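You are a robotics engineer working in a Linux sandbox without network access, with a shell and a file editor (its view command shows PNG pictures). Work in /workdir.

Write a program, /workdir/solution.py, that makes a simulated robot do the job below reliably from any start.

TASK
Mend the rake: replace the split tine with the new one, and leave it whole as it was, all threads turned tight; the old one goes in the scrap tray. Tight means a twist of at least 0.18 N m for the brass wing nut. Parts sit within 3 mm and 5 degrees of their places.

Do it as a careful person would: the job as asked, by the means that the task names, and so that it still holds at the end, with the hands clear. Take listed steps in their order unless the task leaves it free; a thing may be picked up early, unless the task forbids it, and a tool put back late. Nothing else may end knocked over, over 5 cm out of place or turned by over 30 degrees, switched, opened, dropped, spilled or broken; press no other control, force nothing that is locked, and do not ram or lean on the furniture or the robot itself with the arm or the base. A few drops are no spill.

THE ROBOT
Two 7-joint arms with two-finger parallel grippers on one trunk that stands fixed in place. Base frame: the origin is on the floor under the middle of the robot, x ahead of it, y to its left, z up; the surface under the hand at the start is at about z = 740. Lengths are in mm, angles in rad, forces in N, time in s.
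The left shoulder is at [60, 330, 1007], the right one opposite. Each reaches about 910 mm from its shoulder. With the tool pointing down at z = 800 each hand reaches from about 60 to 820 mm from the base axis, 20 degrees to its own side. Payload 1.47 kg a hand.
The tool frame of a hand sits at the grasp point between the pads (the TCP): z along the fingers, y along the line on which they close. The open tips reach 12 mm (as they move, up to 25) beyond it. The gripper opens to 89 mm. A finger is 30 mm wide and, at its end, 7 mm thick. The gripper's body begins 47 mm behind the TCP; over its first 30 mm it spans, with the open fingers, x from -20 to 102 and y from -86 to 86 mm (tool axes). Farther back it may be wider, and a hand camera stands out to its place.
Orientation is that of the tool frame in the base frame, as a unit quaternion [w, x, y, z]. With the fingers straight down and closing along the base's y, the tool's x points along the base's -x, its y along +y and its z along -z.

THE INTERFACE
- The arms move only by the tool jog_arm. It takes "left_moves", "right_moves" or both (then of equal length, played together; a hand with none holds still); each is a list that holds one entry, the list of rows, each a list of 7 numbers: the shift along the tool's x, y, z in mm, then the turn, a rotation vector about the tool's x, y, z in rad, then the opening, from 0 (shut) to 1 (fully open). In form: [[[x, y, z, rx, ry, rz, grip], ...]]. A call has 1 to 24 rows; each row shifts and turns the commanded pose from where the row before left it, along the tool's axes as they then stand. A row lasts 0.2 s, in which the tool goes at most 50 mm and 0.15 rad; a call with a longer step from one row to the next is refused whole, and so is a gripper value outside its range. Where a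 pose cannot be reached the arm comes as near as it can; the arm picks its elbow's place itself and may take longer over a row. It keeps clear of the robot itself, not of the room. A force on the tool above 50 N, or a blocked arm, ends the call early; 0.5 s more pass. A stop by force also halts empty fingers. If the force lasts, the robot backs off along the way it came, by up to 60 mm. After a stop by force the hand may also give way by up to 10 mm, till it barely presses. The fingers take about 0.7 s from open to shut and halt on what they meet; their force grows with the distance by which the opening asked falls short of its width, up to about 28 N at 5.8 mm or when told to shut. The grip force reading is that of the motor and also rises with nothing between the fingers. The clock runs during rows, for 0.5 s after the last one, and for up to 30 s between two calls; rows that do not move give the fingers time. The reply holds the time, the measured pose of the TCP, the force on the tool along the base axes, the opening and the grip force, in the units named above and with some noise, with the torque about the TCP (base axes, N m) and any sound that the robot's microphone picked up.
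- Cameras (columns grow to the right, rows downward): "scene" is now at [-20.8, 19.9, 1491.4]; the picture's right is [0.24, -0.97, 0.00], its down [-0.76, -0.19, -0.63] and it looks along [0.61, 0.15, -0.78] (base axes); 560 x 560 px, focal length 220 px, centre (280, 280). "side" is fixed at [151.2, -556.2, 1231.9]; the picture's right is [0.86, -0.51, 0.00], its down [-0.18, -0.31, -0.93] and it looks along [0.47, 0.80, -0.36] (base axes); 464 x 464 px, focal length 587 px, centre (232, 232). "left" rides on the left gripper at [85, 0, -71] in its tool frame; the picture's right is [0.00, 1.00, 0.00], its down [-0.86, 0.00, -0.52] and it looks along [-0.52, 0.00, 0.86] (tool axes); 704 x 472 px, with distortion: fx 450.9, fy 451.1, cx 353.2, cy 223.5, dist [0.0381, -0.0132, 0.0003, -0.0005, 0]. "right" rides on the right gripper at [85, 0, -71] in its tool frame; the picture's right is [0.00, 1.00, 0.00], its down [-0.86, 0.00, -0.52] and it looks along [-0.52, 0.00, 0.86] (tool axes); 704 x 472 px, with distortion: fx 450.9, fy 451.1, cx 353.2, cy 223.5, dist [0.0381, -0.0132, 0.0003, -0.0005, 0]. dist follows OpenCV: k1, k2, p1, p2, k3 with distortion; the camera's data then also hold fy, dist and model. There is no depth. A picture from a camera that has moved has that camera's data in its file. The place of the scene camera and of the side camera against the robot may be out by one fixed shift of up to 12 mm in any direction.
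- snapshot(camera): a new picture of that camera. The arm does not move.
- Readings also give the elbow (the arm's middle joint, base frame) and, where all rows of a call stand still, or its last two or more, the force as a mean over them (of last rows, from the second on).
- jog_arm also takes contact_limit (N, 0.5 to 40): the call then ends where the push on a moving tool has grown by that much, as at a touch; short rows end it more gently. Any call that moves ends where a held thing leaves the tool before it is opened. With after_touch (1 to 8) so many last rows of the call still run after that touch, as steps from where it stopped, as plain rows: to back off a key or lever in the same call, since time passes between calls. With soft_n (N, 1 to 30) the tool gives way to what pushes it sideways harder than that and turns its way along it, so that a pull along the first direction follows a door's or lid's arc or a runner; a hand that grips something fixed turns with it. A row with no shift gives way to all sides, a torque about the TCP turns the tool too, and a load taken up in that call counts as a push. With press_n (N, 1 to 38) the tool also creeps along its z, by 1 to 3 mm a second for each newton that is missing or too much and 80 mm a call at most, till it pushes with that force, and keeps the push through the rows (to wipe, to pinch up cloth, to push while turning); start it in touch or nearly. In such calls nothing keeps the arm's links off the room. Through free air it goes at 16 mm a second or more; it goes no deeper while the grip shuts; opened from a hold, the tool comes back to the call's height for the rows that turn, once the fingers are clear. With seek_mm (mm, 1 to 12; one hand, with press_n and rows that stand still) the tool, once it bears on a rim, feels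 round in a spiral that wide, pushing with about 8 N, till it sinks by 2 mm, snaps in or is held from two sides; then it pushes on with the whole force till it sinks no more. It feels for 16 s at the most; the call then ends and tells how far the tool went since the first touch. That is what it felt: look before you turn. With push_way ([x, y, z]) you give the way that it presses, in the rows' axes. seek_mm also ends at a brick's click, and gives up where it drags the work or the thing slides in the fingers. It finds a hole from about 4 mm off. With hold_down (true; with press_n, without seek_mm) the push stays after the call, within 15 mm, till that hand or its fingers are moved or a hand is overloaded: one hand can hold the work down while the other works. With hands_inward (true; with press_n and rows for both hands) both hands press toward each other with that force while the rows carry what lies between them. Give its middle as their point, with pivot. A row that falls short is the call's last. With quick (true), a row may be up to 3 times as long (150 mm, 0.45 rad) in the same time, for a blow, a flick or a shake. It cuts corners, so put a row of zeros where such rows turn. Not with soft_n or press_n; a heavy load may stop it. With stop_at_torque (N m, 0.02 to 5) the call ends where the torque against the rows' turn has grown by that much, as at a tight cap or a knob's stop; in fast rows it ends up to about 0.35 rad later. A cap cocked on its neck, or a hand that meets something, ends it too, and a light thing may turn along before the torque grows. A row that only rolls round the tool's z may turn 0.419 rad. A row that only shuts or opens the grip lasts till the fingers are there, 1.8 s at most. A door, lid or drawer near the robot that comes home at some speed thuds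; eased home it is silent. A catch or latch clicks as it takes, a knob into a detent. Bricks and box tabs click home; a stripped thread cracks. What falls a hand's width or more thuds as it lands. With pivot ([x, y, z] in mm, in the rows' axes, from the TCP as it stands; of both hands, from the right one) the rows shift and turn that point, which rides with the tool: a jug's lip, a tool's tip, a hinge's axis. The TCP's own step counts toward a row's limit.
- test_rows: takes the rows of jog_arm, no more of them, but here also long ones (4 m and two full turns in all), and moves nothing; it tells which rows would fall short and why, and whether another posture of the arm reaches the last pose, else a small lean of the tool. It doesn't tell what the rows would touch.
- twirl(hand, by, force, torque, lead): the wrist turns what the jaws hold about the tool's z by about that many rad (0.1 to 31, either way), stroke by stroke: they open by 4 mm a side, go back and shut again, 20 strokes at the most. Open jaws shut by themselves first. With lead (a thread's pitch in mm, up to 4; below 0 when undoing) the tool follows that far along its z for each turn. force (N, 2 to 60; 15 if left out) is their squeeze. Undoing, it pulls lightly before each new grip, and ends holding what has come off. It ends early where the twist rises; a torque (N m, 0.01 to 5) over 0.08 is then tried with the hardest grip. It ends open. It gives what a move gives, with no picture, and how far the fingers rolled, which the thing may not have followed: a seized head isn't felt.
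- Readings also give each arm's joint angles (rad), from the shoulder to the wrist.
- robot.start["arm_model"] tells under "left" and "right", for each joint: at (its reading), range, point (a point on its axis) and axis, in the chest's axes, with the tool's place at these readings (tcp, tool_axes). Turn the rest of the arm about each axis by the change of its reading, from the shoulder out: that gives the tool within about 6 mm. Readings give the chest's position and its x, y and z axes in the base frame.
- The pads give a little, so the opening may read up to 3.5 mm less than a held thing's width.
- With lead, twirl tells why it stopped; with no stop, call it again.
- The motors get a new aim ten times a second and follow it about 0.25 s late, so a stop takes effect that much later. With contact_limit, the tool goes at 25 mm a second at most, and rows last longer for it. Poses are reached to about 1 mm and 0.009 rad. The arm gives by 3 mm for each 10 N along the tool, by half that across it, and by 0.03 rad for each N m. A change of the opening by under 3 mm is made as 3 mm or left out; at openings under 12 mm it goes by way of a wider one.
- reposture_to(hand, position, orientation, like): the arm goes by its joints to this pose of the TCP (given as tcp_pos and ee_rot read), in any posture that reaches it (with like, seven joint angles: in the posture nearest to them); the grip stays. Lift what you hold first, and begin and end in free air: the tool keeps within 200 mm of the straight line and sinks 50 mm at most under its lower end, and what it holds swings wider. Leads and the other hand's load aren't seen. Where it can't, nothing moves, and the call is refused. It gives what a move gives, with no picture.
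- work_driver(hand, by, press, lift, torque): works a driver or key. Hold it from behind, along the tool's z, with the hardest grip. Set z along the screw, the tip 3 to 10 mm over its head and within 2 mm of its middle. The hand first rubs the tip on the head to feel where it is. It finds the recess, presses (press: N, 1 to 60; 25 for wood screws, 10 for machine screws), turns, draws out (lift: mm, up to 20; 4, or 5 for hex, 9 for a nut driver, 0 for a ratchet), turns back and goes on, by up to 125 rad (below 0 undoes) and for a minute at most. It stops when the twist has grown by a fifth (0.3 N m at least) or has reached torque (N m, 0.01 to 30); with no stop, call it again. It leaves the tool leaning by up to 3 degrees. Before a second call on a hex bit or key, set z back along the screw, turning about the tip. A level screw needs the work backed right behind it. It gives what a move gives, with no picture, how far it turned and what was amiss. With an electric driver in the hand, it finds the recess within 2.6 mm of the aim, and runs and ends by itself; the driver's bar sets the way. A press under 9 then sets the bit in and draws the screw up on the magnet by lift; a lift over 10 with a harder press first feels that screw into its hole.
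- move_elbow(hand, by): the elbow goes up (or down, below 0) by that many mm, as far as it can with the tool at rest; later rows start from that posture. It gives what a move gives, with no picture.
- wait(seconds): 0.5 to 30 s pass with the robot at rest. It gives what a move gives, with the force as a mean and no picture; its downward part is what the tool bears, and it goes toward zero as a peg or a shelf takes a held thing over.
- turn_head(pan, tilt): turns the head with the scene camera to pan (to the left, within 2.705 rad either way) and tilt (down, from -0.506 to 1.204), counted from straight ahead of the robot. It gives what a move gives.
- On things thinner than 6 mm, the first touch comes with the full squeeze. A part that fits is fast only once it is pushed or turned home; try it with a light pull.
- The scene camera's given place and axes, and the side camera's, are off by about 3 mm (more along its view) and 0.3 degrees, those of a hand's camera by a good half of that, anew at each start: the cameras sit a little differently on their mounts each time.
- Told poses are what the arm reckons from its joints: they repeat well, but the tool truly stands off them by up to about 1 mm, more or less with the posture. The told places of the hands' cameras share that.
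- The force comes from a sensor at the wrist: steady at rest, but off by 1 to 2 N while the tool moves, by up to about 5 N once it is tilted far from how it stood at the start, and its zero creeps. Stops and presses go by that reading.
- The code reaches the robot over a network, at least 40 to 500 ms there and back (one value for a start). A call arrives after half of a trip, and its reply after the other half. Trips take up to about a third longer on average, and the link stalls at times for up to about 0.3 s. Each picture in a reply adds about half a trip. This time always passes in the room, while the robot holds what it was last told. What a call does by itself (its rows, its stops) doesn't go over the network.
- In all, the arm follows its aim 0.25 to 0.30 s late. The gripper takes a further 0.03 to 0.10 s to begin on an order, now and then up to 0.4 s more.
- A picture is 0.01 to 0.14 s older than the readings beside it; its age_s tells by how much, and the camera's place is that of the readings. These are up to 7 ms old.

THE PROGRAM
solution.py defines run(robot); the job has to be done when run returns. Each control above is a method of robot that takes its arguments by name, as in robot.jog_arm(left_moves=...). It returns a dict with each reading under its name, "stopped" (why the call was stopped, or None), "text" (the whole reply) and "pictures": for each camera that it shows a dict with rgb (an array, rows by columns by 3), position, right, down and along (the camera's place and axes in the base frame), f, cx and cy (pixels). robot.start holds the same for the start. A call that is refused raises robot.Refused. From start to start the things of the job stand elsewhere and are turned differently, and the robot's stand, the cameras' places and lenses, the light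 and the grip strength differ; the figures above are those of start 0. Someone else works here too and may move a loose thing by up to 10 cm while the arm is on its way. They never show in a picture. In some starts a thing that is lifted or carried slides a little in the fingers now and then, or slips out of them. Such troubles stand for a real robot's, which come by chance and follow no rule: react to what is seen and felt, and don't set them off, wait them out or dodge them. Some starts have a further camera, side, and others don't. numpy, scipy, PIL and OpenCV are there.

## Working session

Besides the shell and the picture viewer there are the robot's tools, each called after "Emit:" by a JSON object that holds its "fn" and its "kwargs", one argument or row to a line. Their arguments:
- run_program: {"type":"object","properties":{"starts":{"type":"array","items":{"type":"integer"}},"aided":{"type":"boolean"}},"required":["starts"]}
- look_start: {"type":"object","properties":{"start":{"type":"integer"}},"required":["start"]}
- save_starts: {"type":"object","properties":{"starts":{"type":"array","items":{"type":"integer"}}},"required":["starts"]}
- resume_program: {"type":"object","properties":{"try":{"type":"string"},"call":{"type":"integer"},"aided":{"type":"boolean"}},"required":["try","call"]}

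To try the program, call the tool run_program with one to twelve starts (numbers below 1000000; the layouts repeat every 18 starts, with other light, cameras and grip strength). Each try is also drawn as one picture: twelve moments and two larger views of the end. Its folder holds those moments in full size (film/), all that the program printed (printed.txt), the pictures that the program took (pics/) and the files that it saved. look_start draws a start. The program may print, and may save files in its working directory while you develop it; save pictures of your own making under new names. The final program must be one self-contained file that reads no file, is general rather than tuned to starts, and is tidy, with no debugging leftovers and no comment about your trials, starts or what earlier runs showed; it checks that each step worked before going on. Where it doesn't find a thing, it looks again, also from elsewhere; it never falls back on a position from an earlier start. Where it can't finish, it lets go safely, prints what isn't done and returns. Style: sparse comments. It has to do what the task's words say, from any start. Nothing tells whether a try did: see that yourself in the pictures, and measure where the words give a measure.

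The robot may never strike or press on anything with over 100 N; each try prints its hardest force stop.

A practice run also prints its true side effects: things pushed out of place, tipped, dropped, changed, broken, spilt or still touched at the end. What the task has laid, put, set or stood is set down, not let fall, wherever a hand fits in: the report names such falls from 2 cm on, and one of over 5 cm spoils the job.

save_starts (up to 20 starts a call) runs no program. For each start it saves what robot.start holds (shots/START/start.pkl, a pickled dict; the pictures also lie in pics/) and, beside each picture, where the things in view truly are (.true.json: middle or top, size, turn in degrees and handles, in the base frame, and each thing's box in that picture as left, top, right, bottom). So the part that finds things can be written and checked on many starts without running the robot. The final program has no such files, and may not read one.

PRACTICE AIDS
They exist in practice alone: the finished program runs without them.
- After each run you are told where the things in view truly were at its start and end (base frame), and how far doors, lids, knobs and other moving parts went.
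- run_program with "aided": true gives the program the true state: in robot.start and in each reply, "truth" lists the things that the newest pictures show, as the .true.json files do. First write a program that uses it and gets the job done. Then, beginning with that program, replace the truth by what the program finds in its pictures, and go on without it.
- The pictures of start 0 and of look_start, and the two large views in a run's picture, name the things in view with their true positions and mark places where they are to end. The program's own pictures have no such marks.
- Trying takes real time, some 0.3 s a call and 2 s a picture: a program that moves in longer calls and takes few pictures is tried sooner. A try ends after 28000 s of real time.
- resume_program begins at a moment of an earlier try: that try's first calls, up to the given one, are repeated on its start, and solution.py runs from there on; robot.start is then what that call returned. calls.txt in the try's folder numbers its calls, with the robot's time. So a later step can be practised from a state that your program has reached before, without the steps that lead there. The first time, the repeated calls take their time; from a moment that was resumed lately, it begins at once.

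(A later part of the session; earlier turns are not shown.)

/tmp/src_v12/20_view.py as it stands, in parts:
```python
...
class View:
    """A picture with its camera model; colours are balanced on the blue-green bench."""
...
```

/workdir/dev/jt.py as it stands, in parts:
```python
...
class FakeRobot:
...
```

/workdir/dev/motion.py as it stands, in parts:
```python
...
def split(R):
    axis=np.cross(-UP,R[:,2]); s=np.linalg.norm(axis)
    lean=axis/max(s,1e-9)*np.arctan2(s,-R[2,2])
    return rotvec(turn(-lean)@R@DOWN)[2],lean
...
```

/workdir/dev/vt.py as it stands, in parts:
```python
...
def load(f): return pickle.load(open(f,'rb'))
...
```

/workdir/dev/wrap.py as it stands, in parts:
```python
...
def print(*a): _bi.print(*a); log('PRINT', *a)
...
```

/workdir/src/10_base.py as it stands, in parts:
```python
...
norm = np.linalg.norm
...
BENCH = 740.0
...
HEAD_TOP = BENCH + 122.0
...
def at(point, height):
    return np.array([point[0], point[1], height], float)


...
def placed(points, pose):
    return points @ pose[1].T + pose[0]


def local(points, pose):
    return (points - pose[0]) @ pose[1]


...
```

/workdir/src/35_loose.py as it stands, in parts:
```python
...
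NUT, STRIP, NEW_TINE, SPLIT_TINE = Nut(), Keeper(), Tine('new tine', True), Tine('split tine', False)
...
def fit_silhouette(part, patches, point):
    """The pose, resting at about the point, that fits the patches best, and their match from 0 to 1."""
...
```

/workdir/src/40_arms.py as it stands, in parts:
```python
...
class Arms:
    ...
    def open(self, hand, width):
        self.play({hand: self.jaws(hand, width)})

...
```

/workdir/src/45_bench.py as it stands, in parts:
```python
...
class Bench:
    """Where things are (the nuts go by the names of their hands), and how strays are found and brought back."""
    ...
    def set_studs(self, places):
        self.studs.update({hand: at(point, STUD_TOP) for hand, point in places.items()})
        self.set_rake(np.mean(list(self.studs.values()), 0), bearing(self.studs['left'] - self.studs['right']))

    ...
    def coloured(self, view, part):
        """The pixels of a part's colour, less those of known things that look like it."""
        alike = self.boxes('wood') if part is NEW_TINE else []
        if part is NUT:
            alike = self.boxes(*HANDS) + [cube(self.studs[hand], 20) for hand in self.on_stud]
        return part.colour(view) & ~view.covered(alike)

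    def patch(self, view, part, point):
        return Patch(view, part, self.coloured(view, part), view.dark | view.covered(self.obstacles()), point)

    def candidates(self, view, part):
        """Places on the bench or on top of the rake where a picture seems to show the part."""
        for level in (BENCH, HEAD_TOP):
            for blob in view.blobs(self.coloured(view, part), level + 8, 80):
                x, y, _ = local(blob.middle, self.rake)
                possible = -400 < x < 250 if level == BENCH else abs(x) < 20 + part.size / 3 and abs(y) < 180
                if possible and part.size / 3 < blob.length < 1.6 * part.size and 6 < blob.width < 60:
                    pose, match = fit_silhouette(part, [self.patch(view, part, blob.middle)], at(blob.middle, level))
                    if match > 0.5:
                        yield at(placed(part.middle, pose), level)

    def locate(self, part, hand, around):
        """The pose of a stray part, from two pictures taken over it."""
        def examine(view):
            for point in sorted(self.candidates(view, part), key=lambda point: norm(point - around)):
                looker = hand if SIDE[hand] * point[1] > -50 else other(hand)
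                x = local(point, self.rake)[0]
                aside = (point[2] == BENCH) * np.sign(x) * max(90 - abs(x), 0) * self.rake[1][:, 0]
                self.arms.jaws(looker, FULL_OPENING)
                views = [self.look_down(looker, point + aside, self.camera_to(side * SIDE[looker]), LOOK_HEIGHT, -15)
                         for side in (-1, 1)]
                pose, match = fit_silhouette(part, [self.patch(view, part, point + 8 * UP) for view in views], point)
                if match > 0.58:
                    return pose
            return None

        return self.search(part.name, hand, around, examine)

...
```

```bash
cd /workdir && cat src/50_job.py
```

```text
# ---------------------------------------------------------------- the job

NUT_GRIP = 27.0      # height of the TCP over a nut's base
NUT_FREE = 6.0       # thread between a seated nut and a loose one, at 1 mm a turn
NUT_OPENING = 46.0
KEEPER_GRIP = np.array([55.0, 0.0, 14.0])
TIGHT = 0.45         # N m, well above the 0.18 asked for


def triangulate(sights, height=None):
    """Where rays meet: (place, error of the camera's mount); the error is found only if the height is known."""
    rows, sums = [], []
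    for view, point in sights:
        across = np.eye(3) - np.outer(unit(point - view.eye), unit(point - view.eye))
        rows.append(across if height is None else np.c_[across[:, :2], -across @ view.axes.T])
        sums.append(across @ (view.eye - (height or 0) * UP))
    numbers = np.linalg.lstsq(np.vstack(rows), np.concatenate(sums), rcond=None)[0]
    return (numbers, LEVEL) if height is None else (at(numbers, height), numbers[2:])


def tine_grip(top, yaw, pitch, behind):
    """Tool pose for a standing tine: tilted so that one corner of the fingers passes the heads beside it."""
    rotation = pitched(yaw, -pitch)
    return top + behind * heading(yaw) - 13 * UP - rotation @ [-15, 0, 25], rotation


class Job(Bench):
    def __init__(self, robot):
        super().__init__(robot)
        self.overview = [View(picture) for picture in robot.start['pictures'].values()]
        self.thread, self.spots = {}, {}
        self.tray = self.holder = self.socket = None
        self.doubtful, self.tight = set(), set()

    # ---- the survey

    def wider_looks(self):
        """The pictures so far, then more of them with the arms out of the way."""
        yield
        arms = self.arms
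        for x, y, pan in ((380, 400, 0.0), (480, 150, 0.4), (300, 200, -0.4)):
            arms.travel({hand: (np.array([x, y * SIDE[hand], 1090.0]), attitude(rad(180 + 135 * SIDE[hand])))
                         for hand in HANDS})
            arms.state.update(arms.robot.turn_head(pan=pan, tilt=0.85))
            self.overview += [arms.look(camera) for camera in ('scene', *HANDS)]
            yield

    def find_rake(self):
        for _ in self.wider_looks():
            strips = [blob for view in self.overview for blob in view.blobs(view.red, KEEPER_TOP - 3, 40)
                      if 170 < blob.length < 290 and blob.width < 60 and 300 < blob.middle[0] < 850]
            if strips:
                strip = min(strips, key=lambda blob: abs(blob.length - KEEPER[0]) + blob.width)
                self.set_rake(strip.middle, strip.yaw)
                if self.find_nuts():
                    return
        raise Again('the rake is nowhere to be seen')

    def find_nuts(self):
        arms, nuts = self.arms, {}
        guesses = {hand: self.on_rake(STUD_SPAN * SIDE[hand], KEEPER_TOP) for hand in HANDS}
        for side in (1, -1):
            for hand in HANDS:
                arms.jaws(hand, 70)
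            arms.travel({hand: within_reach(hand, (guesses[hand] + 115 * UP, attitude(self.camera_to(side))))
                         for hand in HANDS})
            for hand in set(HANDS) - set(nuts):
                view = arms.look(hand)
                blobs = [blob for blob in view.blobs(view.brass, KEEPER_TOP + 10, 150) if 14 < blob.length < 60]
                for blob in sorted(blobs, key=lambda blob: norm((blob.middle - guesses[hand])[:2]))[:3]:
                    seen = see_nut(view, at(blob.middle, KEEPER_TOP), 14)
                    if seen and norm(seen[0] - guesses[hand]) < 90:
                        nuts[hand] = seen[0]
                        break
            if len(nuts) == 2 and abs(norm(nuts['left'] - nuts['right']) - 2 * STUD_SPAN) < 12:
                self.set_studs(nuts)
                return True
        return False

    def see_tray(self, view):
        """Notes where a picture shows the tray; returns that, or None."""
        seen = spot_tray(view, view.covered(self.boxes(*RAKE)))
        if seen:
            self.tray, self.places['tray'] = seen, upright(*seen)
        return seen

    def find_tray(self):
        self.search('tray', 'left', self.tray[0] if self.tray else self.on_rake(300, BENCH), self.see_tray)

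    def spare_in_holder(self, view):
        for blob in view.blobs(view.yellow & ~view.covered(self.boxes('wood', 'fittings')), SPARE_TOP, 150):
            if 12 < blob.width < 24 and blob.length < 90 and local(blob.middle, self.rake)[0] < 150:
                outward = unit(at(blob.middle - view.eye, 0))
                end = blob.points[(blob.points @ outward).argmax()]
                top = see_head(view, end - HEAD_RADIUS * outward, 6)
                if top is not None and view.share(view.grey | view.dark, ring(15, -58)[:, 0] + top) > 0.6:
                    return top
        return None

    def find_spare(self):
        self.holder = self.search('new tine', 'right', self.on_rake(-250, BENCH), self.spare_in_holder)
        self.places['holder'] = upright(at(self.holder, BENCH), self.yaw)

    def choose_spots(self):
        """Bare bench in front of the rake for the keeper and the two nuts."""
        wishes = {'keeper': (np.array([-165, 0, 0]), (45, 150))}
        wishes.update({hand: (np.array([-150, 215 * SIDE[hand], 0]), (45, 45)) for hand in HANDS})
        shifts = sorted((np.array([x, y, 0]) for x in range(-120, 41, 10) for y in range(-100, 101, 10)), key=norm)
        for _ in self.wider_looks():
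            benches = [cv2.morphologyEx(view.bench.astype(np.float32), cv2.MORPH_CLOSE, np.ones((5, 5)))
                       for view in self.overview]
            taken = self.obstacles()
            for name, (wish, (across, along)) in wishes.items():
                patch = np.mgrid[-across:across + 1:10, -along:along + 1:10, :1].reshape(3, -1).T
                for shift in shifts:
                    pose = compose(self.rake, upright(wish + shift))
                    points = placed(patch, pose)
                    pixels = [view.project(points) for view in self.overview]
                    bare = np.any([view.inside(seen) & (view.sample(bench, seen) > 0.5)
                                   for view, bench, seen in zip(self.overview, benches, pixels)], 0)
                    if bare.all() and gap(points, taken) > 10:
                        self.spots[name] = pose[0]
                        taken.append((pose, patch.min(0), patch.max(0)))
                        break
            if len(self.spots) == len(wishes):
                return
        raise Again('there is no room to lay the parts down')

    # ---- the nuts

    def nut_on_stud(self, hand, view):
        """Place and yaw of the nut, which may be anywhere on its thread, or None."""
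        return (see_nut(view, at(self.studs[hand], KEEPER_TOP + 2), 9)
                or see_nut(view, at(self.studs[hand], KEEPER_TOP + NUT_FREE + 1), 9))

    def sight_nuts(self, hands, stations):
        """Looks at the nuts on the studs from each (side, shift): rays to their hubs, and the yaw of their wings."""
        arms, sights, wings = self.arms, {hand: [] for hand in hands}, {}
        for side, ahead in stations:
            yaw = self.camera_to(side)
            for hand in hands:
                arms.jaws(hand, NUT_OPENING)
            arms.travel({hand: (at(self.studs[hand], SAFE_HEIGHT) + ahead * heading(yaw), attitude(yaw))
                         for hand in hands})
            for hand in hands:
                view = arms.look(hand)
                seen = self.nut_on_stud(hand, view)
                if seen is None:
                    raise Again(f'the {hand} nut is not to be seen on its stud')
                sights[hand].append((view, seen[0] + HUB_HEIGHT * UP))
                wings[hand] = seen[1]
        return sights, wings

    def calibrate(self):
        """Seen from both sides and steeply, a seated nut gives away how each camera sits on its hand."""
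        sights, _ = self.sight_nuts(HANDS, [(1, 50), (1, 0), (-1, 0)])
        for hand in HANDS:
            place, error = triangulate(sights[hand], KEEPER_TOP + HUB_HEIGHT)
            if norm(error) > 9:
                raise Again('the pictures of a nut disagree')
            self.arms.mount_error[hand] = self.arms.mount_error[hand] + error
            self.set_studs({hand: place})

    def measure_nuts(self, hands, last_side):
        sights, wings = self.sight_nuts(hands, [(-last_side, 0), (last_side, 0)])
        bases = {hand: triangulate(sights[hand])[0] - HUB_HEIGHT * UP for hand in hands}
        self.set_studs(bases)
        self.thread.update({hand: np.clip(base[2] - KEEPER_TOP, 0, NUT_FREE) for hand, base in bases.items()})
        return {hand: (bases[hand], wings[hand]) for hand in hands}

    def straddle_nuts(self, nuts, way):
        """Sets the open fingers beside the hubs, with room to turn that way (1 undoes)."""
        goals = {hand: (at(base, max(base[2], KEEPER_TOP) + NUT_GRIP), attitude(near(wings, PI - 0.35 * way, PI)))
                 for hand, (base, wings) in nuts.items()}
        self.arms.travel({hand: raised(goal, 25) for hand, goal in goals.items()})
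        self.arms.run_through({hand: [goal] for hand, goal in goals.items()}, 10)

    def regrip(self, hand, way):
        arms = self.arms
        return arms.jaws(hand, NUT_OPENING) + arms.roll(hand, -way * PI) + arms.still(hand)

    def stroke(self, hands, way, **options):
        """Turns the nuts to the end of the wrist's stroke, after a new grip where it is there already."""
        arms, rows, end = self.arms, {}, self.camera_to(way)
        for hand in hands:
            rows[hand], angle = [], end - arms.yaw(hand)
            if way * angle < 0.1:
                rows[hand] += self.regrip(hand, way)
                angle += way * PI
            self.thread[hand] += angle / (2 * PI)
            rows[hand] += arms.jaws(hand, 0) + [arms.row(hand, -angle / (2 * PI) * UP)] + arms.roll(hand, angle)
            rows[hand] += arms.still(hand)
        through = arms.play(rows, **options)
        if through and not all(13.5 < arms.width(hand) < 24 for hand in hands):
            raise Again('a nut is not between the fingers')
        return through

    def remove_nuts(self):
        arms = self.arms
        self.check_nuts()
        hands = sorted(self.on_stud)
        if not hands:
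            return
        self.doubtful.update(hands)
        self.straddle_nuts(self.measure_nuts(hands, -1), 1)
        self.stroke(hands, 1)
        while turning := [hand for hand in hands if self.thread[hand] < NUT_FREE + 0.45]:
            if not self.stroke(turning, 1):
                raise Again('a nut would not turn')
        arms.play({hand: arms.jaws(hand, NUT_OPENING) for hand in hands})
        for hand in hands:
            self.lift_off(hand)
            self.set_down(hand, (self.spots[hand] + NUT_GRIP * UP, attitude(self.camera_to(1))), NUT_OPENING)
            self.places[hand] = upright(self.spots[hand], self.camera_to(1))
            self.on_stud.remove(hand)
            self.doubtful.remove(hand)

    def lift_off(self, hand):
        """A nut that still holds takes the light rake along, which shows as its weight."""
        arms = self.arms
        unloaded, lowest = arms.weigh(hand), arms.pose(hand)
        arms.grip(hand, 13.5, 24)
        for height in (4, 12):
            arms.go(hand, raised(lowest, height), step=3)
            if arms.weigh(hand) > unloaded + 1.2:
                arms.feel(hand, lowest, limit=8)
                arms.open(hand, NUT_OPENING)
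                raise Again(f'the {hand} nut still holds')

    def check_nuts(self):
        """After a mishap, sees to it that each nut is on its stud or stands on its spot."""
        def over_stud(pose):
            return pose[1][2, 2] > 0.95 and norm((pose[0] - self.studs[hand])[:2]) < 5

        for hand in sorted(self.doubtful & set(HANDS)):
            self.on_stud.discard(hand)
            self.places.pop(hand, None)
            self.arms.jaws(hand, NUT_OPENING)
            view = self.look_down(hand, self.studs[hand], self.camera_to(SIDE[hand]), SAFE_HEIGHT, 25)
            seen = self.nut_on_stud(hand, view)
            if seen and over_stud(upright(*seen)) or over_stud(pose := self.locate(NUT, hand, self.spots[hand])):
                self.on_stud.add(hand)
            else:
                self.places[hand] = self.bring_back(NUT, hand, self.spots[hand], self.camera_to(1), pose)
            self.doubtful.remove(hand)

    def fetch_nut(self, hand):
        """Picks the nut up from its spot by the hub; returns its pose in the hand."""
        arms, (base, rotation) = self.arms, self.places.pop(hand)
        yaw = near(bearing(rotation[:, 0]), middle_yaw(hand, base) + SIDE[hand] * 0.5, PI)
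        arms.jaws(hand, 34)
        arms.travel({hand: (at(base, BENCH + NUT_GRIP + 40) + 25 * heading(yaw), attitude(yaw))})
        seen = see_nut(arms.look(hand), at(base, BENCH), 10)
        if seen is None:
            raise Again('the nut is no longer where it was')
        base, yaw = seen[0], near(seen[1], yaw, PI)
        arms.reach_for(hand, (base + NUT_GRIP * UP, attitude(yaw)))
        arms.grip(hand, 13.5, 19)
        return compose(inverse(arms.pose(hand)), upright(base, yaw))

    def seat_nut(self, hand):
        """Fetches a nut and sets it on the hand's stud."""
        arms, yaw = self.arms, self.camera_to(1)
        self.doubtful.add(hand)
        grasp = self.fetch_nut(hand)

        def tool_at(point):
            rotation = pitched(yaw, righting_pitch(grasp))
            return point - rotation @ grasp[0], rotation

        for _ in range(4):
            arms.travel({hand: tool_at(self.studs[hand] + 10 * UP + 25 * heading(yaw))})
            view = arms.look(hand)
            seen, found = fit_held(view, nut_outline, arms.pose(hand), grasp, rad([0, -12, 12, -24, 24]))
            if found > 0.4:
                rotation = seen[1] if norm(rotvec(seen[1] @ grasp[1].T)) > rad(4) else grasp[1]
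                grasp = placed(HUB_HEIGHT * UP, seen) - HUB_HEIGHT * rotation[:, 2], rotation
            stud = see_stud(view, self.studs[hand], STUD_TOP - KEEPER_TOP)
            goal = tool_at(self.studs[hand] if stud is None else (stud + self.studs[hand]) / 2)
            arms.go(hand, raised(goal, 10), raised(goal, 4), step=15)
            if arms.feel(hand, raised(goal, -12)) and self.sink_nut(hand, grasp):
                break
            arms.rise(hand, 16, 6)
        else:
            raise Again(f'the {hand} nut will not go onto its stud')
        arms.open(hand, NUT_OPENING)
        arms.rise(hand, 28, 14)
        self.doubtful.remove(hand)
        self.on_stud.add(hand)

    def sink_nut(self, hand, grasp):
        """Feels a nut that rests on the stud's tip down to the thread."""
        arms = self.arms
        if placed(grasp[0], arms.pose(hand))[2] < KEEPER_TOP + NUT_FREE + 1.2:
            return True
        arms.play({hand: arms.still(hand, 2)}, press_n=5, seek_mm=4, push_way=(-arms.pose(hand)[1][2]).tolist())
< truncated lines 298-366 >
        ends = [see_keeper(arms.look(hand), middle, self.yaw + PI / 2) for hand in HANDS]
        return all(seen and norm(seen[0] - middle) < 6 for seen in ends)

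    def park_keeper(self):
        self.places.pop('keeper', None)
        pose = self.bring_back(STRIP, self.keeper_hand(), self.spots['keeper'], self.camera_to(1))
        self.places['keeper'] = upright(at(placed(STRIP.middle, pose), BENCH + KEEPER[2]), bearing(pose[1][:, 0]))

    def remove_keeper(self):
        hand = self.keeper_hand()
        if 'keeper' in self.doubtful and not self.keeper_seated():
            self.park_keeper()
        else:
            grasp = self.take_keeper(hand, self.on_rake(0, KEEPER_TOP), self.yaw + PI / 2)
            self.arms.rise(hand, 30, 4)
            target = upright(self.spots['keeper'] + KEEPER[2] * UP, self.camera_to(-SIDE[hand]))
            self.set_down(hand, compose(target, inverse(grasp)), 36)
            seen = see_keeper(self.arms.look(hand), target[0], self.yaw + PI / 2, 12)
            if seen is None:
                raise Again('the keeper does not lie where it was put')
            self.places['keeper'] = upright(*seen)
        self.doubtful.remove('keeper')

    def align_keeper(self, hand, grasp):
        """Brings both holes over their studs, each end judged by the nearer camera; returns the pose in the hand."""
        arms, watcher = self.arms, other(hand)
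        yaw, height = self.camera_to(SIDE[hand]) + PI, STUD_TOP + KEEPER[2] + 12
        aside = upright(self.on_rake(0, height) - 25 * self.rake[1][:, 0], yaw)
        arms.travel({hand: compose(aside, inverse(grasp))})
        arms.jaws(watcher, FULL_OPENING)
        arms.travel({watcher: (at(self.studs[watcher], height + 40), attitude(self.camera_to(SIDE[watcher]))),
                     hand: arms.pose(hand)}, height + 50)
        gripped = grasp
        for step in range(4):
            views, tool = {side: arms.look(side) for side in HANDS}, arms.pose(hand)
            if step == 0:
                studs = {side: see_stud(views[side], self.studs[side], STUD_TOP - BEAM_TOP, 4) for side in HANDS}
                self.set_studs({side: stud for side, stud in studs.items() if stud is not None})
                self.set_studs({side: self.on_rake(STUD_SPAN * SIDE[side], STUD_TOP) for side in HANDS})
            seen, found = fit_held(views[hand], lambda eye: keeper_outline(eye, 0), tool, gripped,
                                   rad([0, -3, 3, -6, 6, -10, 10]), 8)
            if found > 0.45:
                grasp = seen
            far, found = fit_held(views[watcher], lambda eye: keeper_outline(eye, 50), tool,
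                                  compose(grasp, upright(LEVEL, PI)), reach=5)
            holes = [placed(way * STUD_SPAN * X, compose(tool, grasp)) for way in (1, -1)]
            misses = [self.studs[hand] - holes[0], self.studs[watcher] - holes[1]]
            if found > 0.45:
                misses[1] = self.studs[watcher] - placed(STUD_SPAN * X, compose(tool, far))
            if max(norm(misses[0][:2]), abs(misses[1] @ self.rake[1][:, 0])) < 0.6 and abs(holes[0][2] - holes[1][2]) < 5:
                break
            yaw = bearing(self.studs[hand] - holes[1] - misses[1])
            goal = compose(upright(at(self.studs[hand], height - 5) - STUD_SPAN * heading(yaw), yaw), inverse(grasp))
            arms.go(hand, goal, step=10)
        return grasp

    def lower_keeper(self, hand, grasp):
        """Feels the keeper down over the studs; returns by how much it is still too high."""
        arms = self.arms
        for limit in (4, 9):
            arms.feel(hand, raised(arms.pose(hand), KEEPER_TOP - 3 - placed(grasp[0], arms.pose(hand))[2]), limit=limit)
            high = placed(grasp[0], arms.pose(hand))[2] - KEEPER_TOP
            if not 3 < high < 20:
                break
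        return high

    def refit_keeper(self):
        arms, hand = self.arms, self.keeper_hand()
        if 'keeper' in self.doubtful:
            if self.keeper_seated():
                return
            self.park_keeper()
        middle, rotation = self.places.pop('keeper')
        grasp = self.take_keeper(hand, middle, bearing(rotation[:, 0]))
        for _ in range(4):
            grasp = self.align_keeper(hand, grasp)
            high = self.lower_keeper(hand, grasp)
            if high < 6:
                break
            arms.rise(hand, 36 - high, 6)
        else:
            raise Again('the keeper will not go onto the studs')
        arms.open(hand, 36)
        arms.rise(hand, 40, 15)
        if not self.keeper_seated():
            raise Again('the keeper does not sit on the rake')

    # ---- the tines

    def head_places(self):
        return [self.on_rake(TINE_PITCH * (index - TINES // 2), HEAD_TOP) for index in range(TINES)]

    def find_split_tine(self):
        """The one grey head in the row of pale ones."""
        hand = 'left'
        self.arms.jaws(hand, FULL_OPENING)
        for side in (-1, 1):
            rotation = pitched(self.camera_to(side), rad(-30))
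            self.arms.travel({hand: within_reach(hand, (self.on_rake(0, HEAD_TOP + 245) - rotation @ [85, 0, -71], rotation))})
            view = self.arms.look(hand)
            pale = [view.share(view.yellow, ring(4, 0)[:, 0] + top) > 0.5 for top in self.head_places()]
            if pale.count(False) == 1:
                self.socket = TINE_PITCH * (pale.index(False) - TINES // 2)
                return
        raise Again('the split tine cannot be told from the sound ones')

    def draw_tine(self, hand, tine, top, yaw, pitch, behind, depth):
        """Pulls a standing tine straight up by its head; returns its pose in the hand, or None if it isn't there."""
        arms = self.arms
        arms.jaws(hand, 32)
        arms.travel({hand: raised(tine_grip(top, yaw, pitch, behind), 50)})
        seen = see_head(arms.look(hand), top, 5, tine.pale)
        if seen is None and tine.name in self.doubtful:
            return None
        top = top if seen is None else seen
        self.doubtful.add(tine.name)
        arms.reach_for(hand, tine_grip(top, yaw, pitch, behind), 20)
        arms.grip(hand, 14, 17.5)
        grasp = compose(inverse(arms.pose(hand)), upright(top, yaw))
        arms.rise(hand, 12, 4)
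        arms.rise(hand, depth + 8, 12)
        return grasp[0] * [1, 0, 1], grasp[1]

    def sink_tine(self, hand, goal, depth):
        """Feels a tine down into a hole; tells whether it went in, and lifts it clear again if not."""
        arms = self.arms
        arms.go(hand, raised(goal, depth + 30), raised(goal, depth + 12), step=10)
        for limit in (4, 8):
            arms.feel(hand, raised(goal, -3), limit=limit, step=5)
            high = arms.pose(hand)[0][2] - goal[0][2]
            if not 3 < high < depth - 8:
                break
        if high > 18:
            arms.rise(hand, depth + 20 - high, 12)
            return False
        arms.open(hand, 32)
        arms.rise(hand, 30, 10)
        return True

    def held_tine(self, hand, view, grasp):
        """The tine's pose in the hand, where it has moved since it was gripped."""
        seen, found = fit_held(view, tine_outline, self.arms.pose(hand), grasp, rad(np.arange(-32, 33, 4)), 3)
        tips = [placed(-TINE_LENGTH * UP, pose) for pose in (grasp, seen)]
        if found < 0.45 or norm(tips[0] - tips[1]) < 3:
            return grasp
        return seen[0] * [1, 0, 1], turn(rotvec(seen[1] @ grasp[1].T) * Y) @ grasp[1]

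    def tray_ways(self, grasp):
        """Ways to stand the tine's tip in the tray and lower its head, while it swings between the pads."""
        middle, tray_yaw = self.tray
        hinge, length = placed(-5 * UP, grasp), TINE_LENGTH - 5
        swing = -righting_pitch(grasp)
        first = np.clip(rad(50) - swing, rad(-20), rad(22))
        for yaw in (tray_yaw, tray_yaw + PI):
            tip = at(middle, TRAY_FLOOR + 2) + 55 * heading(yaw)
            for roll in (0, 8, -8, 16, -16, 24, -24, 32, -32):
                for start, last in ((first, 0), (first, -15), (first - rad(15), -15)):
                    poses = []
                    for pitch, slope in np.linspace((start, swing + start), (rad(last), rad(84)), 4):
                        rotation = pitched(yaw, pitch, rad(roll))
                        poses.append((tip - length * pitched(yaw, slope, rad(roll))[:, 2] - rotation @ hinge, rotation))
                    yield abs(roll) + abs(last) / 2 + 40 * (first - start), poses

    def lay_in_tray(self, hand, grasp):
        arms = self.arms
        for _ in range(5):
            way = best_way(hand, self.tray_ways(grasp), 26, self.obstacles('tray'))
            if way is None:
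                raise Again('the hand has no room to lower the split tine into the tray')
            before, view = self.tray, self.look_down(hand, self.tray[0], yaw_and_lean(way[0][1])[0], BENCH + 220, -15)
            grasp = self.held_tine(hand, view, grasp)
            if not self.see_tray(view):
                self.find_tray()
            elif norm(self.tray[0] - before[0]) < 15:
                break
        way = best_way(hand, self.tray_ways(grasp), 26, self.obstacles('tray')) or way
        arms.go(hand, within_reach(hand, raised(way[0], 100)), raised(way[0], 35), raised(way[0], 12))
        arms.feel(hand, *way, limit=7, step=4)
        arms.open(hand, 26)
        arms.rise(hand, 40, 15)

    def tine_in_tray(self, hand, yaw):
        self.arms.jaws(hand, 60)
        view = self.look_down(hand, self.tray[0], yaw, BENCH + 200, -15)
        if not self.see_tray(view):
            self.find_tray()
            view = self.look_down(hand, self.tray[0], yaw, BENCH + 200, -15)
        inside = view.covered([(self.places['tray'], np.array([-62, -47, -17]), np.array([62, 47, -17]))])
        shaded = inside & (view.light < 0.6 * np.median(view.light[inside]))
        return any(blob.length > 50 and blob.width > 9 for blob in view.blobs(shaded, TRAY_FLOOR + 6, 100))

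    def scrap_split_tine(self):
        hand = 'left'
        grasp = self.draw_tine(hand, SPLIT_TINE, self.on_rake(self.socket, HEAD_TOP), self.camera_to(-1), rad(30), 6, 86)
        if grasp:
            self.lay_in_tray(hand, grasp)
        if not self.tine_in_tray(hand, self.arms.yaw(hand)):
            self.bring_back(SPLIT_TINE, hand, at(self.tray[0], TRAY_FLOOR), self.tray[1])

    def new_tine_seated(self, hand):
        top = self.on_rake(self.socket, HEAD_TOP)
        self.arms.jaws(hand, 32)
        self.arms.travel({hand: raised(tine_grip(top, self.camera_to(1), rad(20), 9), 60)})
        return see_head(self.arms.look(hand), top, 2.5) is not None

    def stand_new_tine(self, hand):
        """Picks the fallen tine up by its head and stands it in its holder again, with the hand level."""
        pose = self.bring_back(NEW_TINE, hand, self.middle_spot(), self.camera_to(1))
        taker, grasp = self.pick_up(NEW_TINE, pose, hand)
        pitch, head = righting_pitch(grasp), grasp[0] * [1, 0, 1]
        rotations = [pitched(self.camera_to(1) - rad(swing), pitch) for swing in (10, 25, 40)]
        options = [(index, [(self.holder - rotation @ head, rotation)]) for index, rotation in enumerate(rotations)]
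        way = best_way(hand, options, 32, self.obstacles('holder'))
        if taker == hand and -1.7 < pitch < 0 and abs(head[0]) < 12 and way:
            self.arms.travel({hand: raised(way[0], 80)}, TINE_HEIGHT)
            for shift in [LEVEL] + [4.5 * heading(angle) for angle in rad([0, 180, 60, 240, 120, 300])]:
                if self.sink_tine(hand, (way[0][0] + shift, way[0][1]), 42):
                    return
        raise Again('the new tine will not go back into its holder')

    def fit_new_tine(self):
        arms, hand, yaw = self.arms, 'right', self.camera_to(1)
        if NEW_TINE.name in self.doubtful and self.new_tine_seated(hand):
            return
        grasp = self.draw_tine(hand, NEW_TINE, self.holder, yaw, rad(20), 9, 42)
        if grasp is None:
            self.stand_new_tine(hand)
            raise Again('the new tine had fallen')
        for _ in range(4):
            top, beside = (self.on_rake(self.socket + shift, HEAD_TOP) for shift in (0, TINE_PITCH))
            arms.travel({hand: compose(upright(top + 122 * UP, yaw), inverse(grasp))}, TINE_HEIGHT)
            view = arms.look(hand)
            grasp = self.held_tine(hand, view, grasp)
            seen = see_head(view, beside, 2.5)
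            if seen is not None:
                top = top + 0.7 * (seen - beside)
            if self.sink_tine(hand, compose(upright(top, yaw), inverse(grasp)), 86):
                break
        else:
            raise Again('the new tine will not go into its hole')
        if not self.new_tine_seated(hand):
            raise Again('the new tine does not sit in its hole')

    # ---- all of it

    def clear_hands(self):
        """Sets down whatever is held and brings the open hands up."""
        arms = self.arms
        for hand in HANDS:
            try:
                if arms.held[hand]:
                    above = at(self.middle_spot(), TINE_HEIGHT), attitude(self.camera_to(1))
                    arms.travel({hand: above}, TINE_HEIGHT)
                    arms.feel(hand, raised(above, BENCH + 20 - TINE_HEIGHT), step=5)
                if arms.opening[hand] == 0:
                    arms.open(hand, min(arms.width(hand) + 16, FULL_OPENING))
                here = arms.pose(hand)
                arms.go(hand, within_reach(hand, (at(here[0], max(here[0][2], SAFE_HEIGHT)), here[1])), step=20)
            except (Again, arms.robot.Refused) as reason:
                print(f'While clearing the {hand} hand: {reason}.')

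    def withdraw(self):
        self.arms.travel({hand: rest_pose(hand) for hand in HANDS})

    def attempt(self, step):
        for _ in range(7):
            try:
                step()
                return True
            except (Again, self.arms.robot.Refused) as reason:
                print(f'Setback: {reason}.')
                self.clear_hands()
        return False

    def work(self):
        steps = [('find the rake', self.find_rake), ('check the cameras', self.calibrate),
                 ('find the tray', self.find_tray), ('find the new tine', self.find_spare),
                 ('find room for the parts', self.choose_spots), ('take the nuts off', self.remove_nuts),
                 ('take the keeper off', self.remove_keeper), ('find the split tine', self.find_split_tine),
                 ('put the split tine in the tray', self.scrap_split_tine), ('fit the new tine', self.fit_new_tine),
                 ('put the keeper back', self.refit_keeper), ('screw the nuts tight', self.screw_nuts)]
        while steps and self.attempt(steps[0][1]):
            steps.pop(0)
        print(f'Not done: {"; ".join(name for name, _ in steps)}.' if steps else 'The rake is mended.')
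        self.attempt(self.withdraw)


def run(robot):
    Job(robot).work()
```

```bash
cd /workdir && sed -n 295,370p src/50_job.py; cat dev/jt.py; cat dev/fl; cat dev/lg; cat dev/resume.py; ls runs
```

```text
        if placed(grasp[0], arms.pose(hand))[2] < KEEPER_TOP + NUT_FREE + 1.2:
            return True
        arms.play({hand: arms.still(hand, 2)}, press_n=5, seek_mm=4, push_way=(-arms.pose(hand)[1][2]).tolist())
        return 'sank' in arms.state['text'] or placed(grasp[0], arms.pose(hand))[2] < KEEPER_TOP + NUT_FREE + 2

    def tighten(self, hand):
        """Turns a nut on in short steps and reads the twist after each."""
        arms, twist = self.arms, 0.0
        while twist < TIGHT:
            rows = []
            if arms.yaw(hand) < self.camera_to(-1) + 0.1 - 0.5 * (twist > 0.15):
                rows = self.regrip(hand, -1)
            if arms.opening[hand]:
                rows += arms.jaws(hand, 0)
            angle = rad(np.clip(85 * (TIGHT + 0.06 - twist), 5, 30))
            self.thread[hand] -= angle / (2 * PI)
            arms.play({hand: rows + arms.roll(hand, -angle, 0.18)})
            twist = arms.twist(hand)
            if self.thread[hand] < -3.5 or not 13.5 < arms.width(hand) < 28:
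                raise Again(f'the {hand} nut does not draw tight')
        print(f'The {hand} nut is tight at {twist:.2f} N m.')
        arms.open(hand, NUT_OPENING)
        above = at(self.studs[hand], SAFE_HEIGHT)
        arms.go(hand, (above, arms.pose(hand)[1]), (above, attitude(self.camera_to(SIDE[hand]))))

    def screw_nuts(self):
        self.check_nuts()
        for hand in sorted(set(HANDS) - self.on_stud):
            self.seat_nut(hand)
        hands = sorted(set(HANDS) - self.tight)
        if hands:
            self.doubtful.update(hands)
            self.straddle_nuts(self.measure_nuts(hands, 1), -1)
            while turning := [hand for hand in hands if self.thread[hand] > 0.95]:
                if not self.stroke(turning, -1, stop_at_torque=0.4):
                    break
        for hand in hands:
            self.tighten(hand)
            self.tight.add(hand)
            self.doubtful.remove(hand)
        self.measure_nuts(HANDS, 1)
        if max(self.thread.values()) > 3.5:
            raise Again('a nut is tight but does not sit on the keeper')

    # ---- the keeper

    def keeper_hand(self):
        return HANDS[int(self.rake[0][1] < 0)]

    def take_keeper(self, hand, middle, yaw):
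        """Grips the level keeper off its middle, so that the camera sees one hole; returns its pose in the hand."""
        def grip_at(middle, yaw):
            return compose(upright(middle, near(yaw, self.camera_to(-SIDE[hand]), PI)), (KEEPER_GRIP, attitude(PI)))

        arms = self.arms
        self.doubtful.add('keeper')
        arms.jaws(hand, 36)
        arms.travel({hand: raised(grip_at(middle, yaw), 45)})
        seen = see_keeper(arms.look(hand), middle, yaw, 12)
        if seen is None:
            raise Again('the keeper is no longer where it was')
        arms.reach_for(hand, grip_at(*seen))
        arms.grip(hand, 19.5, 24)
        return local(seen[0], arms.pose(hand)) * [1, 0, 1], np.diag([1.0, -1.0, -1.0])

    def keeper_seated(self):
        """Whether the keeper lies down on the heads with each hole over its stud."""
        arms, middle = self.arms, self.on_rake(0, KEEPER_TOP)
        yaws = {hand: self.camera_to(SIDE[hand]) for hand in HANDS}
        for hand in HANDS:
            arms.jaws(hand, 36)
        arms.travel({hand: (at(self.studs[hand], SAFE_HEIGHT) + 20 * heading(yaw), attitude(yaw)) for hand, yaw in yaws.items()})
        ends = [see_keeper(arms.look(hand), middle, self.yaw + PI / 2) for hand in HANDS]
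        return all(seen and norm(seen[0] - middle) < 6 for seen in ends)

    def park_keeper(self):
import glob,pickle,sys,json,time
for f in sorted(glob.glob('/workdir/src/*.py')): exec(compile(open(f).read(),f,'exec'))
_s=open('/workdir/dev/vt.py').read().split('\n'); exec('\n'.join(_s[2:]))
class FakeRobot:
    class Refused(Exception): pass
    def __init__(s,start): s.start=start
def job_for(s):
    st=load(f'/workdir/shots/{s}/start.pkl'); j=Job(FakeRobot(st)); 
    return j
def true_things(s):
    out={}
    for f in sorted(glob.glob(f'/workdir/shots/{s}/pics/*.true.json')):
        d=json.load(open(f))
        for t in (d if isinstance(d,list) else d.get('things',d.get('truth'))): out.setdefault(t['name'],t)
    return out
#!/bin/bash
sed 's/  */ /g; s/\[ /[/g; s/ \]/]/g; s/, / /g; s/; the commanded.*//; s/_main\.//; s/screw_nuts\.//; s/ x=\[[^]]*\]//; s/ l=\[[^]]*\]//; s/the force on the tool changed by as much as was asked/touch/' | cut -c1-${1:-135}
#!/bin/bash
# lg dir from to [grep -v pattern]
awk -v a=$2 -v b=$3 '/^[0-9]+ /{n=$1} n>=a&&n<=b' /workdir/runs/$1/log.txt | grep -v ' snap ' | grep -vE "${4:-XXXX}" | sed 's/brass wing //; s/  */ /g; s/ j7=.*//; s/\[ /[/g; s/ \]/]/g; s/, / /g; s/; the commanded pose now.*//; s/the force on the tool changed by as much as was asked/touch/' | cut -c1-${W:-200}
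# resume.py rundir step [skip,steps] [extra.py]  -> builds solution.py resuming at the start of that step
import sys,glob,base64,subprocess
run,step=sys.argv[1:3]; skip=sys.argv[3].split(',') if len(sys.argv)>3 and sys.argv[3] else []
extra=open(sys.argv[4]).read() if len(sys.argv)>4 else ''
order='find_rake calibrate find_tray find_spare choose_spots remove_nuts remove_keeper find_split_tine scrap_split_tine fit_new_tine refit_keeper screw_nuts'.split()
f=sorted(glob.glob(f'/workdir/runs/{run}/state_*_{step}.pk'))[0]; call=int(f.split('state_')[1][:3])
code=f'''
import base64 as _b64
_SKIP += {order[:order.index(step)]+skip}
_init = Job.__init__
def _resumed(job, robot):
    robot.start = dict(robot.start); robot.start.setdefault('pictures', {{}})
    _init(job, robot); robot.n = {call}
    state, arms = _pickle.loads(_b64.b64decode({base64.b64encode(open(f,'rb').read())!r}))
    job.__dict__.update(state); job.arms.__dict__.update(arms)
Job.__init__ = _resumed
'''+extra
open('/tmp/extra.py','w').write(code); subprocess.run(['/workdir/build.sh','dev','/tmp/extra.py']); print('resume at call',call)
002_start0
003_start0
004_start0
005_start1
005_start12
005_start16
005_start2
005_start5
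005_start7
006_start0
006_start12
006_start2
006_start5
008_start200
008_start206
008_start210
008_start213
009_start200
010_start200
011_start0
011_start5
012_start301
012_start305
012_start312
012_start319
012_start327
012_start334
012_start340
012_start347
```

```bash
cd /workdir && cat dev/ed.py && python3 - <<'EOF'
import re
p='src/45_bench.py'; s=open(p).read()
old=s[s.index("    def candidates(self, view, part):"):s.index("    def locate(")]
new='''    def candidates(self, view, part):
        """Places on the bench or on top of the rake where a picture seems to show the part, with their match."""
        shown = self.coloured(view, part)
        for blobs in zip(*(view.blobs(shown, level + 8, 80) for level in (BENCH, HEAD_TOP))):
            fits = []
            for level, blob in zip((BENCH, HEAD_TOP), blobs):
                x, y, _ = local(blob.middle, self.rake)
                possible = -360 < x < 250 if level == BENCH else abs(x) < 20 + part.size / 3 and abs(y) < 180
                if possible and part.size / 3 < blob.length < 1.6 * part.size and 6 < blob.width < 60:
                    pose, match = fit_silhouette(part, [self.patch(view, part, blob.middle)], at(blob.middle, level))
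                    fits.append((match, at(placed(part.middle, pose), level)))
            if fits:
                yield max(fits, key=lambda fit: fit[0])

'''
s=s.replace(old,new)
s=s.replace("""            for point in sorted(self.candidates(view, part), key=lambda point: norm(point - around)):
""","""            likely = [fit for fit in self.candidates(view, part) if fit[0] > 0.6]
            for _, point in sorted(likely, key=lambda fit: norm(fit[1] - around) / 1000 - fit[0])[:2]:
""")
open(p,'w').write(s)
EOF
ls /tmp/*.py | head -30; ls runs/012_start327 | head -80
```

```text
class F:
    def __init__(s,p): s.p='/workdir/src/'+p; s.s=open(s.p).read()
    def rep(s,a,b):
        assert s.s.count(a)==1,(a,s.s.count(a)); s.s=s.s.replace(a,b)
    def sub(s,a,b,new):
        i=s.s.index(a); j=s.s.index(b,i); s.s=s.s[:i]+new+s.s[j:]
    def save(s): open(s.p,'w').write(s.s)
/tmp/a.py
/tmp/col.py
/tmp/crop.py
/tmp/e.py
/tmp/extra.py
/tmp/t.py
/tmp/t2.py
002_find_rake-find_nuts_left.pkl
003_find_rake-find_nuts_right.pkl
005_calibrate-sight_nuts_left.pkl
006_calibrate-sight_nuts_right.pkl
008_calibrate-sight_nuts_left.pkl
009_calibrate-sight_nuts_right.pkl
011_calibrate-sight_nuts_left.pkl
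012_calibrate-sight_nuts_right.pkl
014_measure_nuts-sight_nuts_left.pkl
015_measure_nuts-sight_nuts_right.pkl
017_measure_nuts-sight_nuts_left.pkl
018_measure_nuts-sight_nuts_right.pkl
058_keeper_on_rake-look_down_right.pkl
060_remove_keeper-take_keeper_right.pkl
070__main-remove_keeper_right.pkl
073__main-find_split_tine_left.pkl
075_search-look_down_left.pkl
077_scrap_split_tine-draw_tine_left.pkl
084_lay_in_tray-look_down_left.pkl
090_lay_in_tray-look_down_left.pkl
092_search-look_down_right.pkl
094_fit_new_tine-draw_tine_right.pkl
101__main-fit_new_tine_right.pkl
107_fit_new_tine-new_tine_seated_right.pkl
109_search-look_down_right.pkl
111_refit_keeper-take_keeper_right.pkl
117_refit_keeper-align_keeper_left.pkl
118_refit_keeper-align_keeper_right.pkl
120_refit_keeper-align_keeper_left.pkl
121_refit_keeper-align_keeper_right.pkl
127_keeper_on_rake-look_down_right.pkl
129_search-look_down_left.pkl
131_seat_nut-fetch_nut_left.pkl
141_still_on_stud-look_down_left.pkl
143_search-look_down_left.pkl
145_search-look_down_left.pkl
147_search-look_down_left.pkl
149_seat_nut-fetch_nut_left.pkl
153_search-look_down_left.pkl
155_seat_nut-fetch_nut_left.pkl
159_search-look_down_left.pkl
161_seat_nut-fetch_nut_left.pkl
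165_search-look_down_left.pkl
167_seat_nut-fetch_nut_left.pkl
171_search-look_down_left.pkl
173_seat_nut-fetch_nut_left.pkl
calls.txt
film
film.png
log.txt
pics
printed.txt
solution.py
state_000_find_rake.pk
state_003_calibrate.pk
state_012_choose_spots.pk
state_012_remove_nuts.pk
state_056_remove_keeper.pk
state_070_find_split_tine.pk
state_073_scrap_split_tine.pk
state_090_fit_new_tine.pk
state_107_refit_keeper.pk
state_127_screw_nuts.pk
```

```bash
cd /workdir && cat /tmp/t2.py; cat dev/vt.py; nproc
```

```text
exec(open('dev/vt.py').read())
for s in list(range(18))+list(range(100,120)):
    d=load(f'shots/{s}/start.pkl'); th={}
    for f in glob.glob(f'shots/{s}/pics/*.true.json'):
        for t in json.load(open(f))['things']: th[t['name']]=t
    o=[]
    for cam,p in d['pictures'].items():
        b=spot_keeper(View(p),874)
        if b: o.append(f"{cam[:2]} {(b.middle-th['keeper strip']['centre'])[:2].round()} {np.degrees(b.yaw)%180:.0f} {b.length:.0f}x{b.width:.0f}")
    print(s,' | '.join(o))
print(d['arm_model']['left'])
import glob,pickle,sys,json,time
for f in sorted(glob.glob('/workdir/src/[123]*.py')): exec(compile(open(f).read(),f,'exec'))
np.set_printoptions(precision=2,suppress=True,linewidth=200)
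def load(f): return pickle.load(open(f,'rb'))
def one(pat,i=0): return load(sorted(glob.glob(pat))[i])
def toolpose(d,h):
    q=d['rep'][h+'_ee_rot']; return np.array(d['rep'][h+'_tcp_pos'],float),Rotation.from_quat([*q[1:],q[0]]).as_matrix()
def truth(d,name): return [t for t in d['rep'].get('truth',[]) if t['name']==name]
def draw(view,outline,text='',half=None,sc=3,size=300):
    px=view.project(outline); c=px.reshape(-1,2); c=c[view.inside(c)]
    if len(c)==0: c=np.array([[352,236.]])
    m=(c.min(0)+c.max(0))/2
    if half is None: half=max((c.max(0)-c.min(0)).max()/2+8,20)
    sc=size/(2*half); M=np.array([[sc,0,size/2-m[0]*sc],[0,sc,size/2-m[1]*sc]])
    im=cv2.warpAffine(view.image[:,:,::-1],M,(size,size),flags=cv2.INTER_CUBIC).clip(0,255).astype(np.uint8)
    for a in px.mean(1):
        q=(a@M[:,:2].T+M[:,2]); cv2.circle(im,tuple((q*16).astype(int)),16,(255,0,255),-1,cv2.LINE_AA,4)
    for i,t in enumerate(text.split('\n')): cv2.putText(im,t,(2,12+13*i),0,0.4,(255,255,255),2); cv2.putText(im,t,(2,12+13*i),0,0.4,(0,0,0),1)
    return im
def sheet(ims,cols,out='/tmp/m.png'):
    ims=list(ims)
    while len(ims)%cols: ims.append(np.zeros_like(ims[0]))
    cv2.imwrite(out,np.vstack([np.hstack(ims[i:i+cols]) for i in range(0,len(ims),cols)]))
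def classes(v):
    im=np.full(v.image.shape,(80,0,80),np.uint8)
    for m,c in ((v.bench,(120,120,0)),(v.grey,(200,200,200)),(v.dark,(0,0,0)),(v.yellow,(90,150,200)),(v.brass,(0,255,255)),(v.red,(0,0,255))): im[m]=c
    return im
def calib(s,h,run='006'):
    ds=[one(f'runs/{run}_start{s}/*_{n}_{h}.pkl') for n in ('nut270','nut90','nutlow')]
    g=at(toolpose(ds[0],h)[0],874); A=[];B=[]
    for d in ds:
        v=View(d['pic']); x=see_nut(v,g,8)[0]+12.5*UP
        ray=unit(x-v.eye); Pm=np.eye(3)-np.outer(ray,ray)
        A.append(np.c_[Pm[:,:2],-Pm@v.axes.T]); B.append(Pm@(v.eye-886.5*UP))
    sol=np.linalg.lstsq(np.vstack(A),np.concatenate(B),rcond=None)[0]
    return at(sol,874),sol[2:]
2
```

```bash
cd /workdir && cat > dev/cand.py <<'EOF'
exec(open('/workdir/dev/jt.py').read())
for r in sys.argv[1:]:
    for f in sorted(glob.glob(f'runs/{r}/*look_down*.pkl'))[:int(14)]:
        d=load(f); j=Bench(FakeRobot({})); j.set_studs(d['studs']); j.on_stud=set()
        v=View(d['pic'],d['err']); out=[]
        for part in (NUT,STRIP,NEW_TINE,SPLIT_TINE):
            for m,p in j.candidates(v,part):
                if m>0.55: out.append(f"{part.name[:5]} {m:.2f} {local(p,j.rake).round().astype(int).tolist()}".replace(', ',','))
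        print(r[-3:],f.split('/')[-1][:14],' | '.join(out))
EOF
time python3 dev/cand.py 012_start334 012_start327 012_start305
```

```text
334 059_keeper_on_ nut 0.58 [95,62,0] | keepe 0.94 [0,-23,122] | split 0.67 [36,220,0] | split 0.77 [-35,216,0]
334 076_search-loo nut 0.81 [-149,213,0] | keepe 0.88 [-162,-2,0]
334 085_lay_in_tra nut 0.84 [-149,214,0] | keepe 0.82 [-161,3,0]
334 091_lay_in_tra nut 0.85 [-150,214,0] | keepe 0.72 [-161,5,0]
334 093_search-loo nut 0.87 [-149,-215,0] | nut 0.75 [133,133,0] | nut 0.73 [95,134,0] | split 0.58 [1,70,0] | split 0.73 [61,147,0]
334 110_search-loo nut 0.70 [88,3,0] | nut 0.57 [83,55,0] | nut 0.56 [81,98,0] | nut 0.62 [81,183,0] | nut 0.84 [-148,215,0] | keepe 0.98 [-164,-1,0]
334 134_keeper_on_ keepe 0.93 [0,-27,122] | split 0.63 [-19,62,122]
334 136_search-loo nut 0.76 [-151,213,0] | keepe 0.78 [-1,11,122]
334 150_search-loo nut 0.83 [-148,-215,0] | nut 0.77 [67,37,0] | keepe 0.84 [4,4,122]
334 156_search-loo nut 0.83 [-131,-289,0] | nut 0.58 [65,42,0] | nut 0.58 [66,43,0] | keepe 0.82 [3,3,122]
327 058_keeper_on_ keepe 0.91 [0,-41,122] | split 0.62 [-35,224,0] | split 0.72 [36,215,0] | split 0.78 [-35,218,0]
327 075_search-loo nut 0.78 [-149,213,0] | keepe 0.89 [-161,-5,0]
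327 084_lay_in_tra nut 0.84 [-149,213,0] | keepe 0.92 [-165,-4,0]
327 090_lay_in_tra nut 0.87 [-150,213,0] | keepe 0.98 [-166,-4,0]
327 092_search-loo nut 0.85 [-151,-213,0] | new t 0.57 [1,-182,0] | split 0.57 [7,-65,0] | split 0.62 [7,-66,0]
327 109_search-loo nut 0.77 [-149,216,0] | keepe 0.99 [-165,-2,0]
327 127_keeper_on_ keepe 0.92 [0,-48,122] | split 0.69 [37,217,0]
327 129_search-loo nut 0.78 [-149,213,0] | keepe 0.81 [0,13,122] | split 0.65 [45,278,0]
327 141_still_on_s nut 0.92 [-96,97,0] | keepe 0.86 [0,46,122]
327 143_search-loo nut 0.89 [-97,99,0] | keepe 0.78 [2,13,122]
327 145_search-loo 
327 147_search-loo nut 0.90 [-97,98,0] | nut 0.74 [-150,-214,0] | keepe 0.87 [0,0,122] | split 0.63 [-16,-234,0]
327 153_search-loo nut 0.89 [-97,97,0] | nut 0.76 [-149,-216,0] | keepe 0.86 [0,-1,122]
327 159_search-loo nut 0.91 [-97,98,0] | nut 0.75 [-150,-217,0] | keepe 0.85 [0,0,122]
305 058_keeper_on_ keepe 0.90 [1,-51,122] | split 0.66 [-35,216,0] | split 0.71 [21,58,122] | split 0.79 [-34,215,0]
305 075_search-loo nut 0.81 [-149,217,0] | keepe 0.88 [-163,-2,0] | split 0.59 [-1,-87,0]
305 084_lay_in_tra nut 0.92 [-148,216,0]
305 090_lay_in_tra nut 0.87 [-150,217,0] | new t 0.70 [172,728,0] | split 0.61 [71,297,0]
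305 092_search-loo nut 0.84 [-150,-213,0] | nut 0.58 [131,132,0] | new t 0.56 [0,-182,0]
305 109_search-loo nut 0.76 [-146,216,0] | keepe 0.98 [-165,-1,0]
305 130_keeper_on_ keepe 0.91 [0,-25,122] | split 0.67 [-19,51,122] | split 0.70 [21,61,122]
305 132_search-loo nut 0.77 [-149,214,0] | keepe 0.80 [-3,10,122]
305 146_search-loo nut 0.77 [-150,-213,0] | keepe 0.81 [-1,-10,122]
real	0m15.368s
user	0m15.395s
sys	0m0.281s
```

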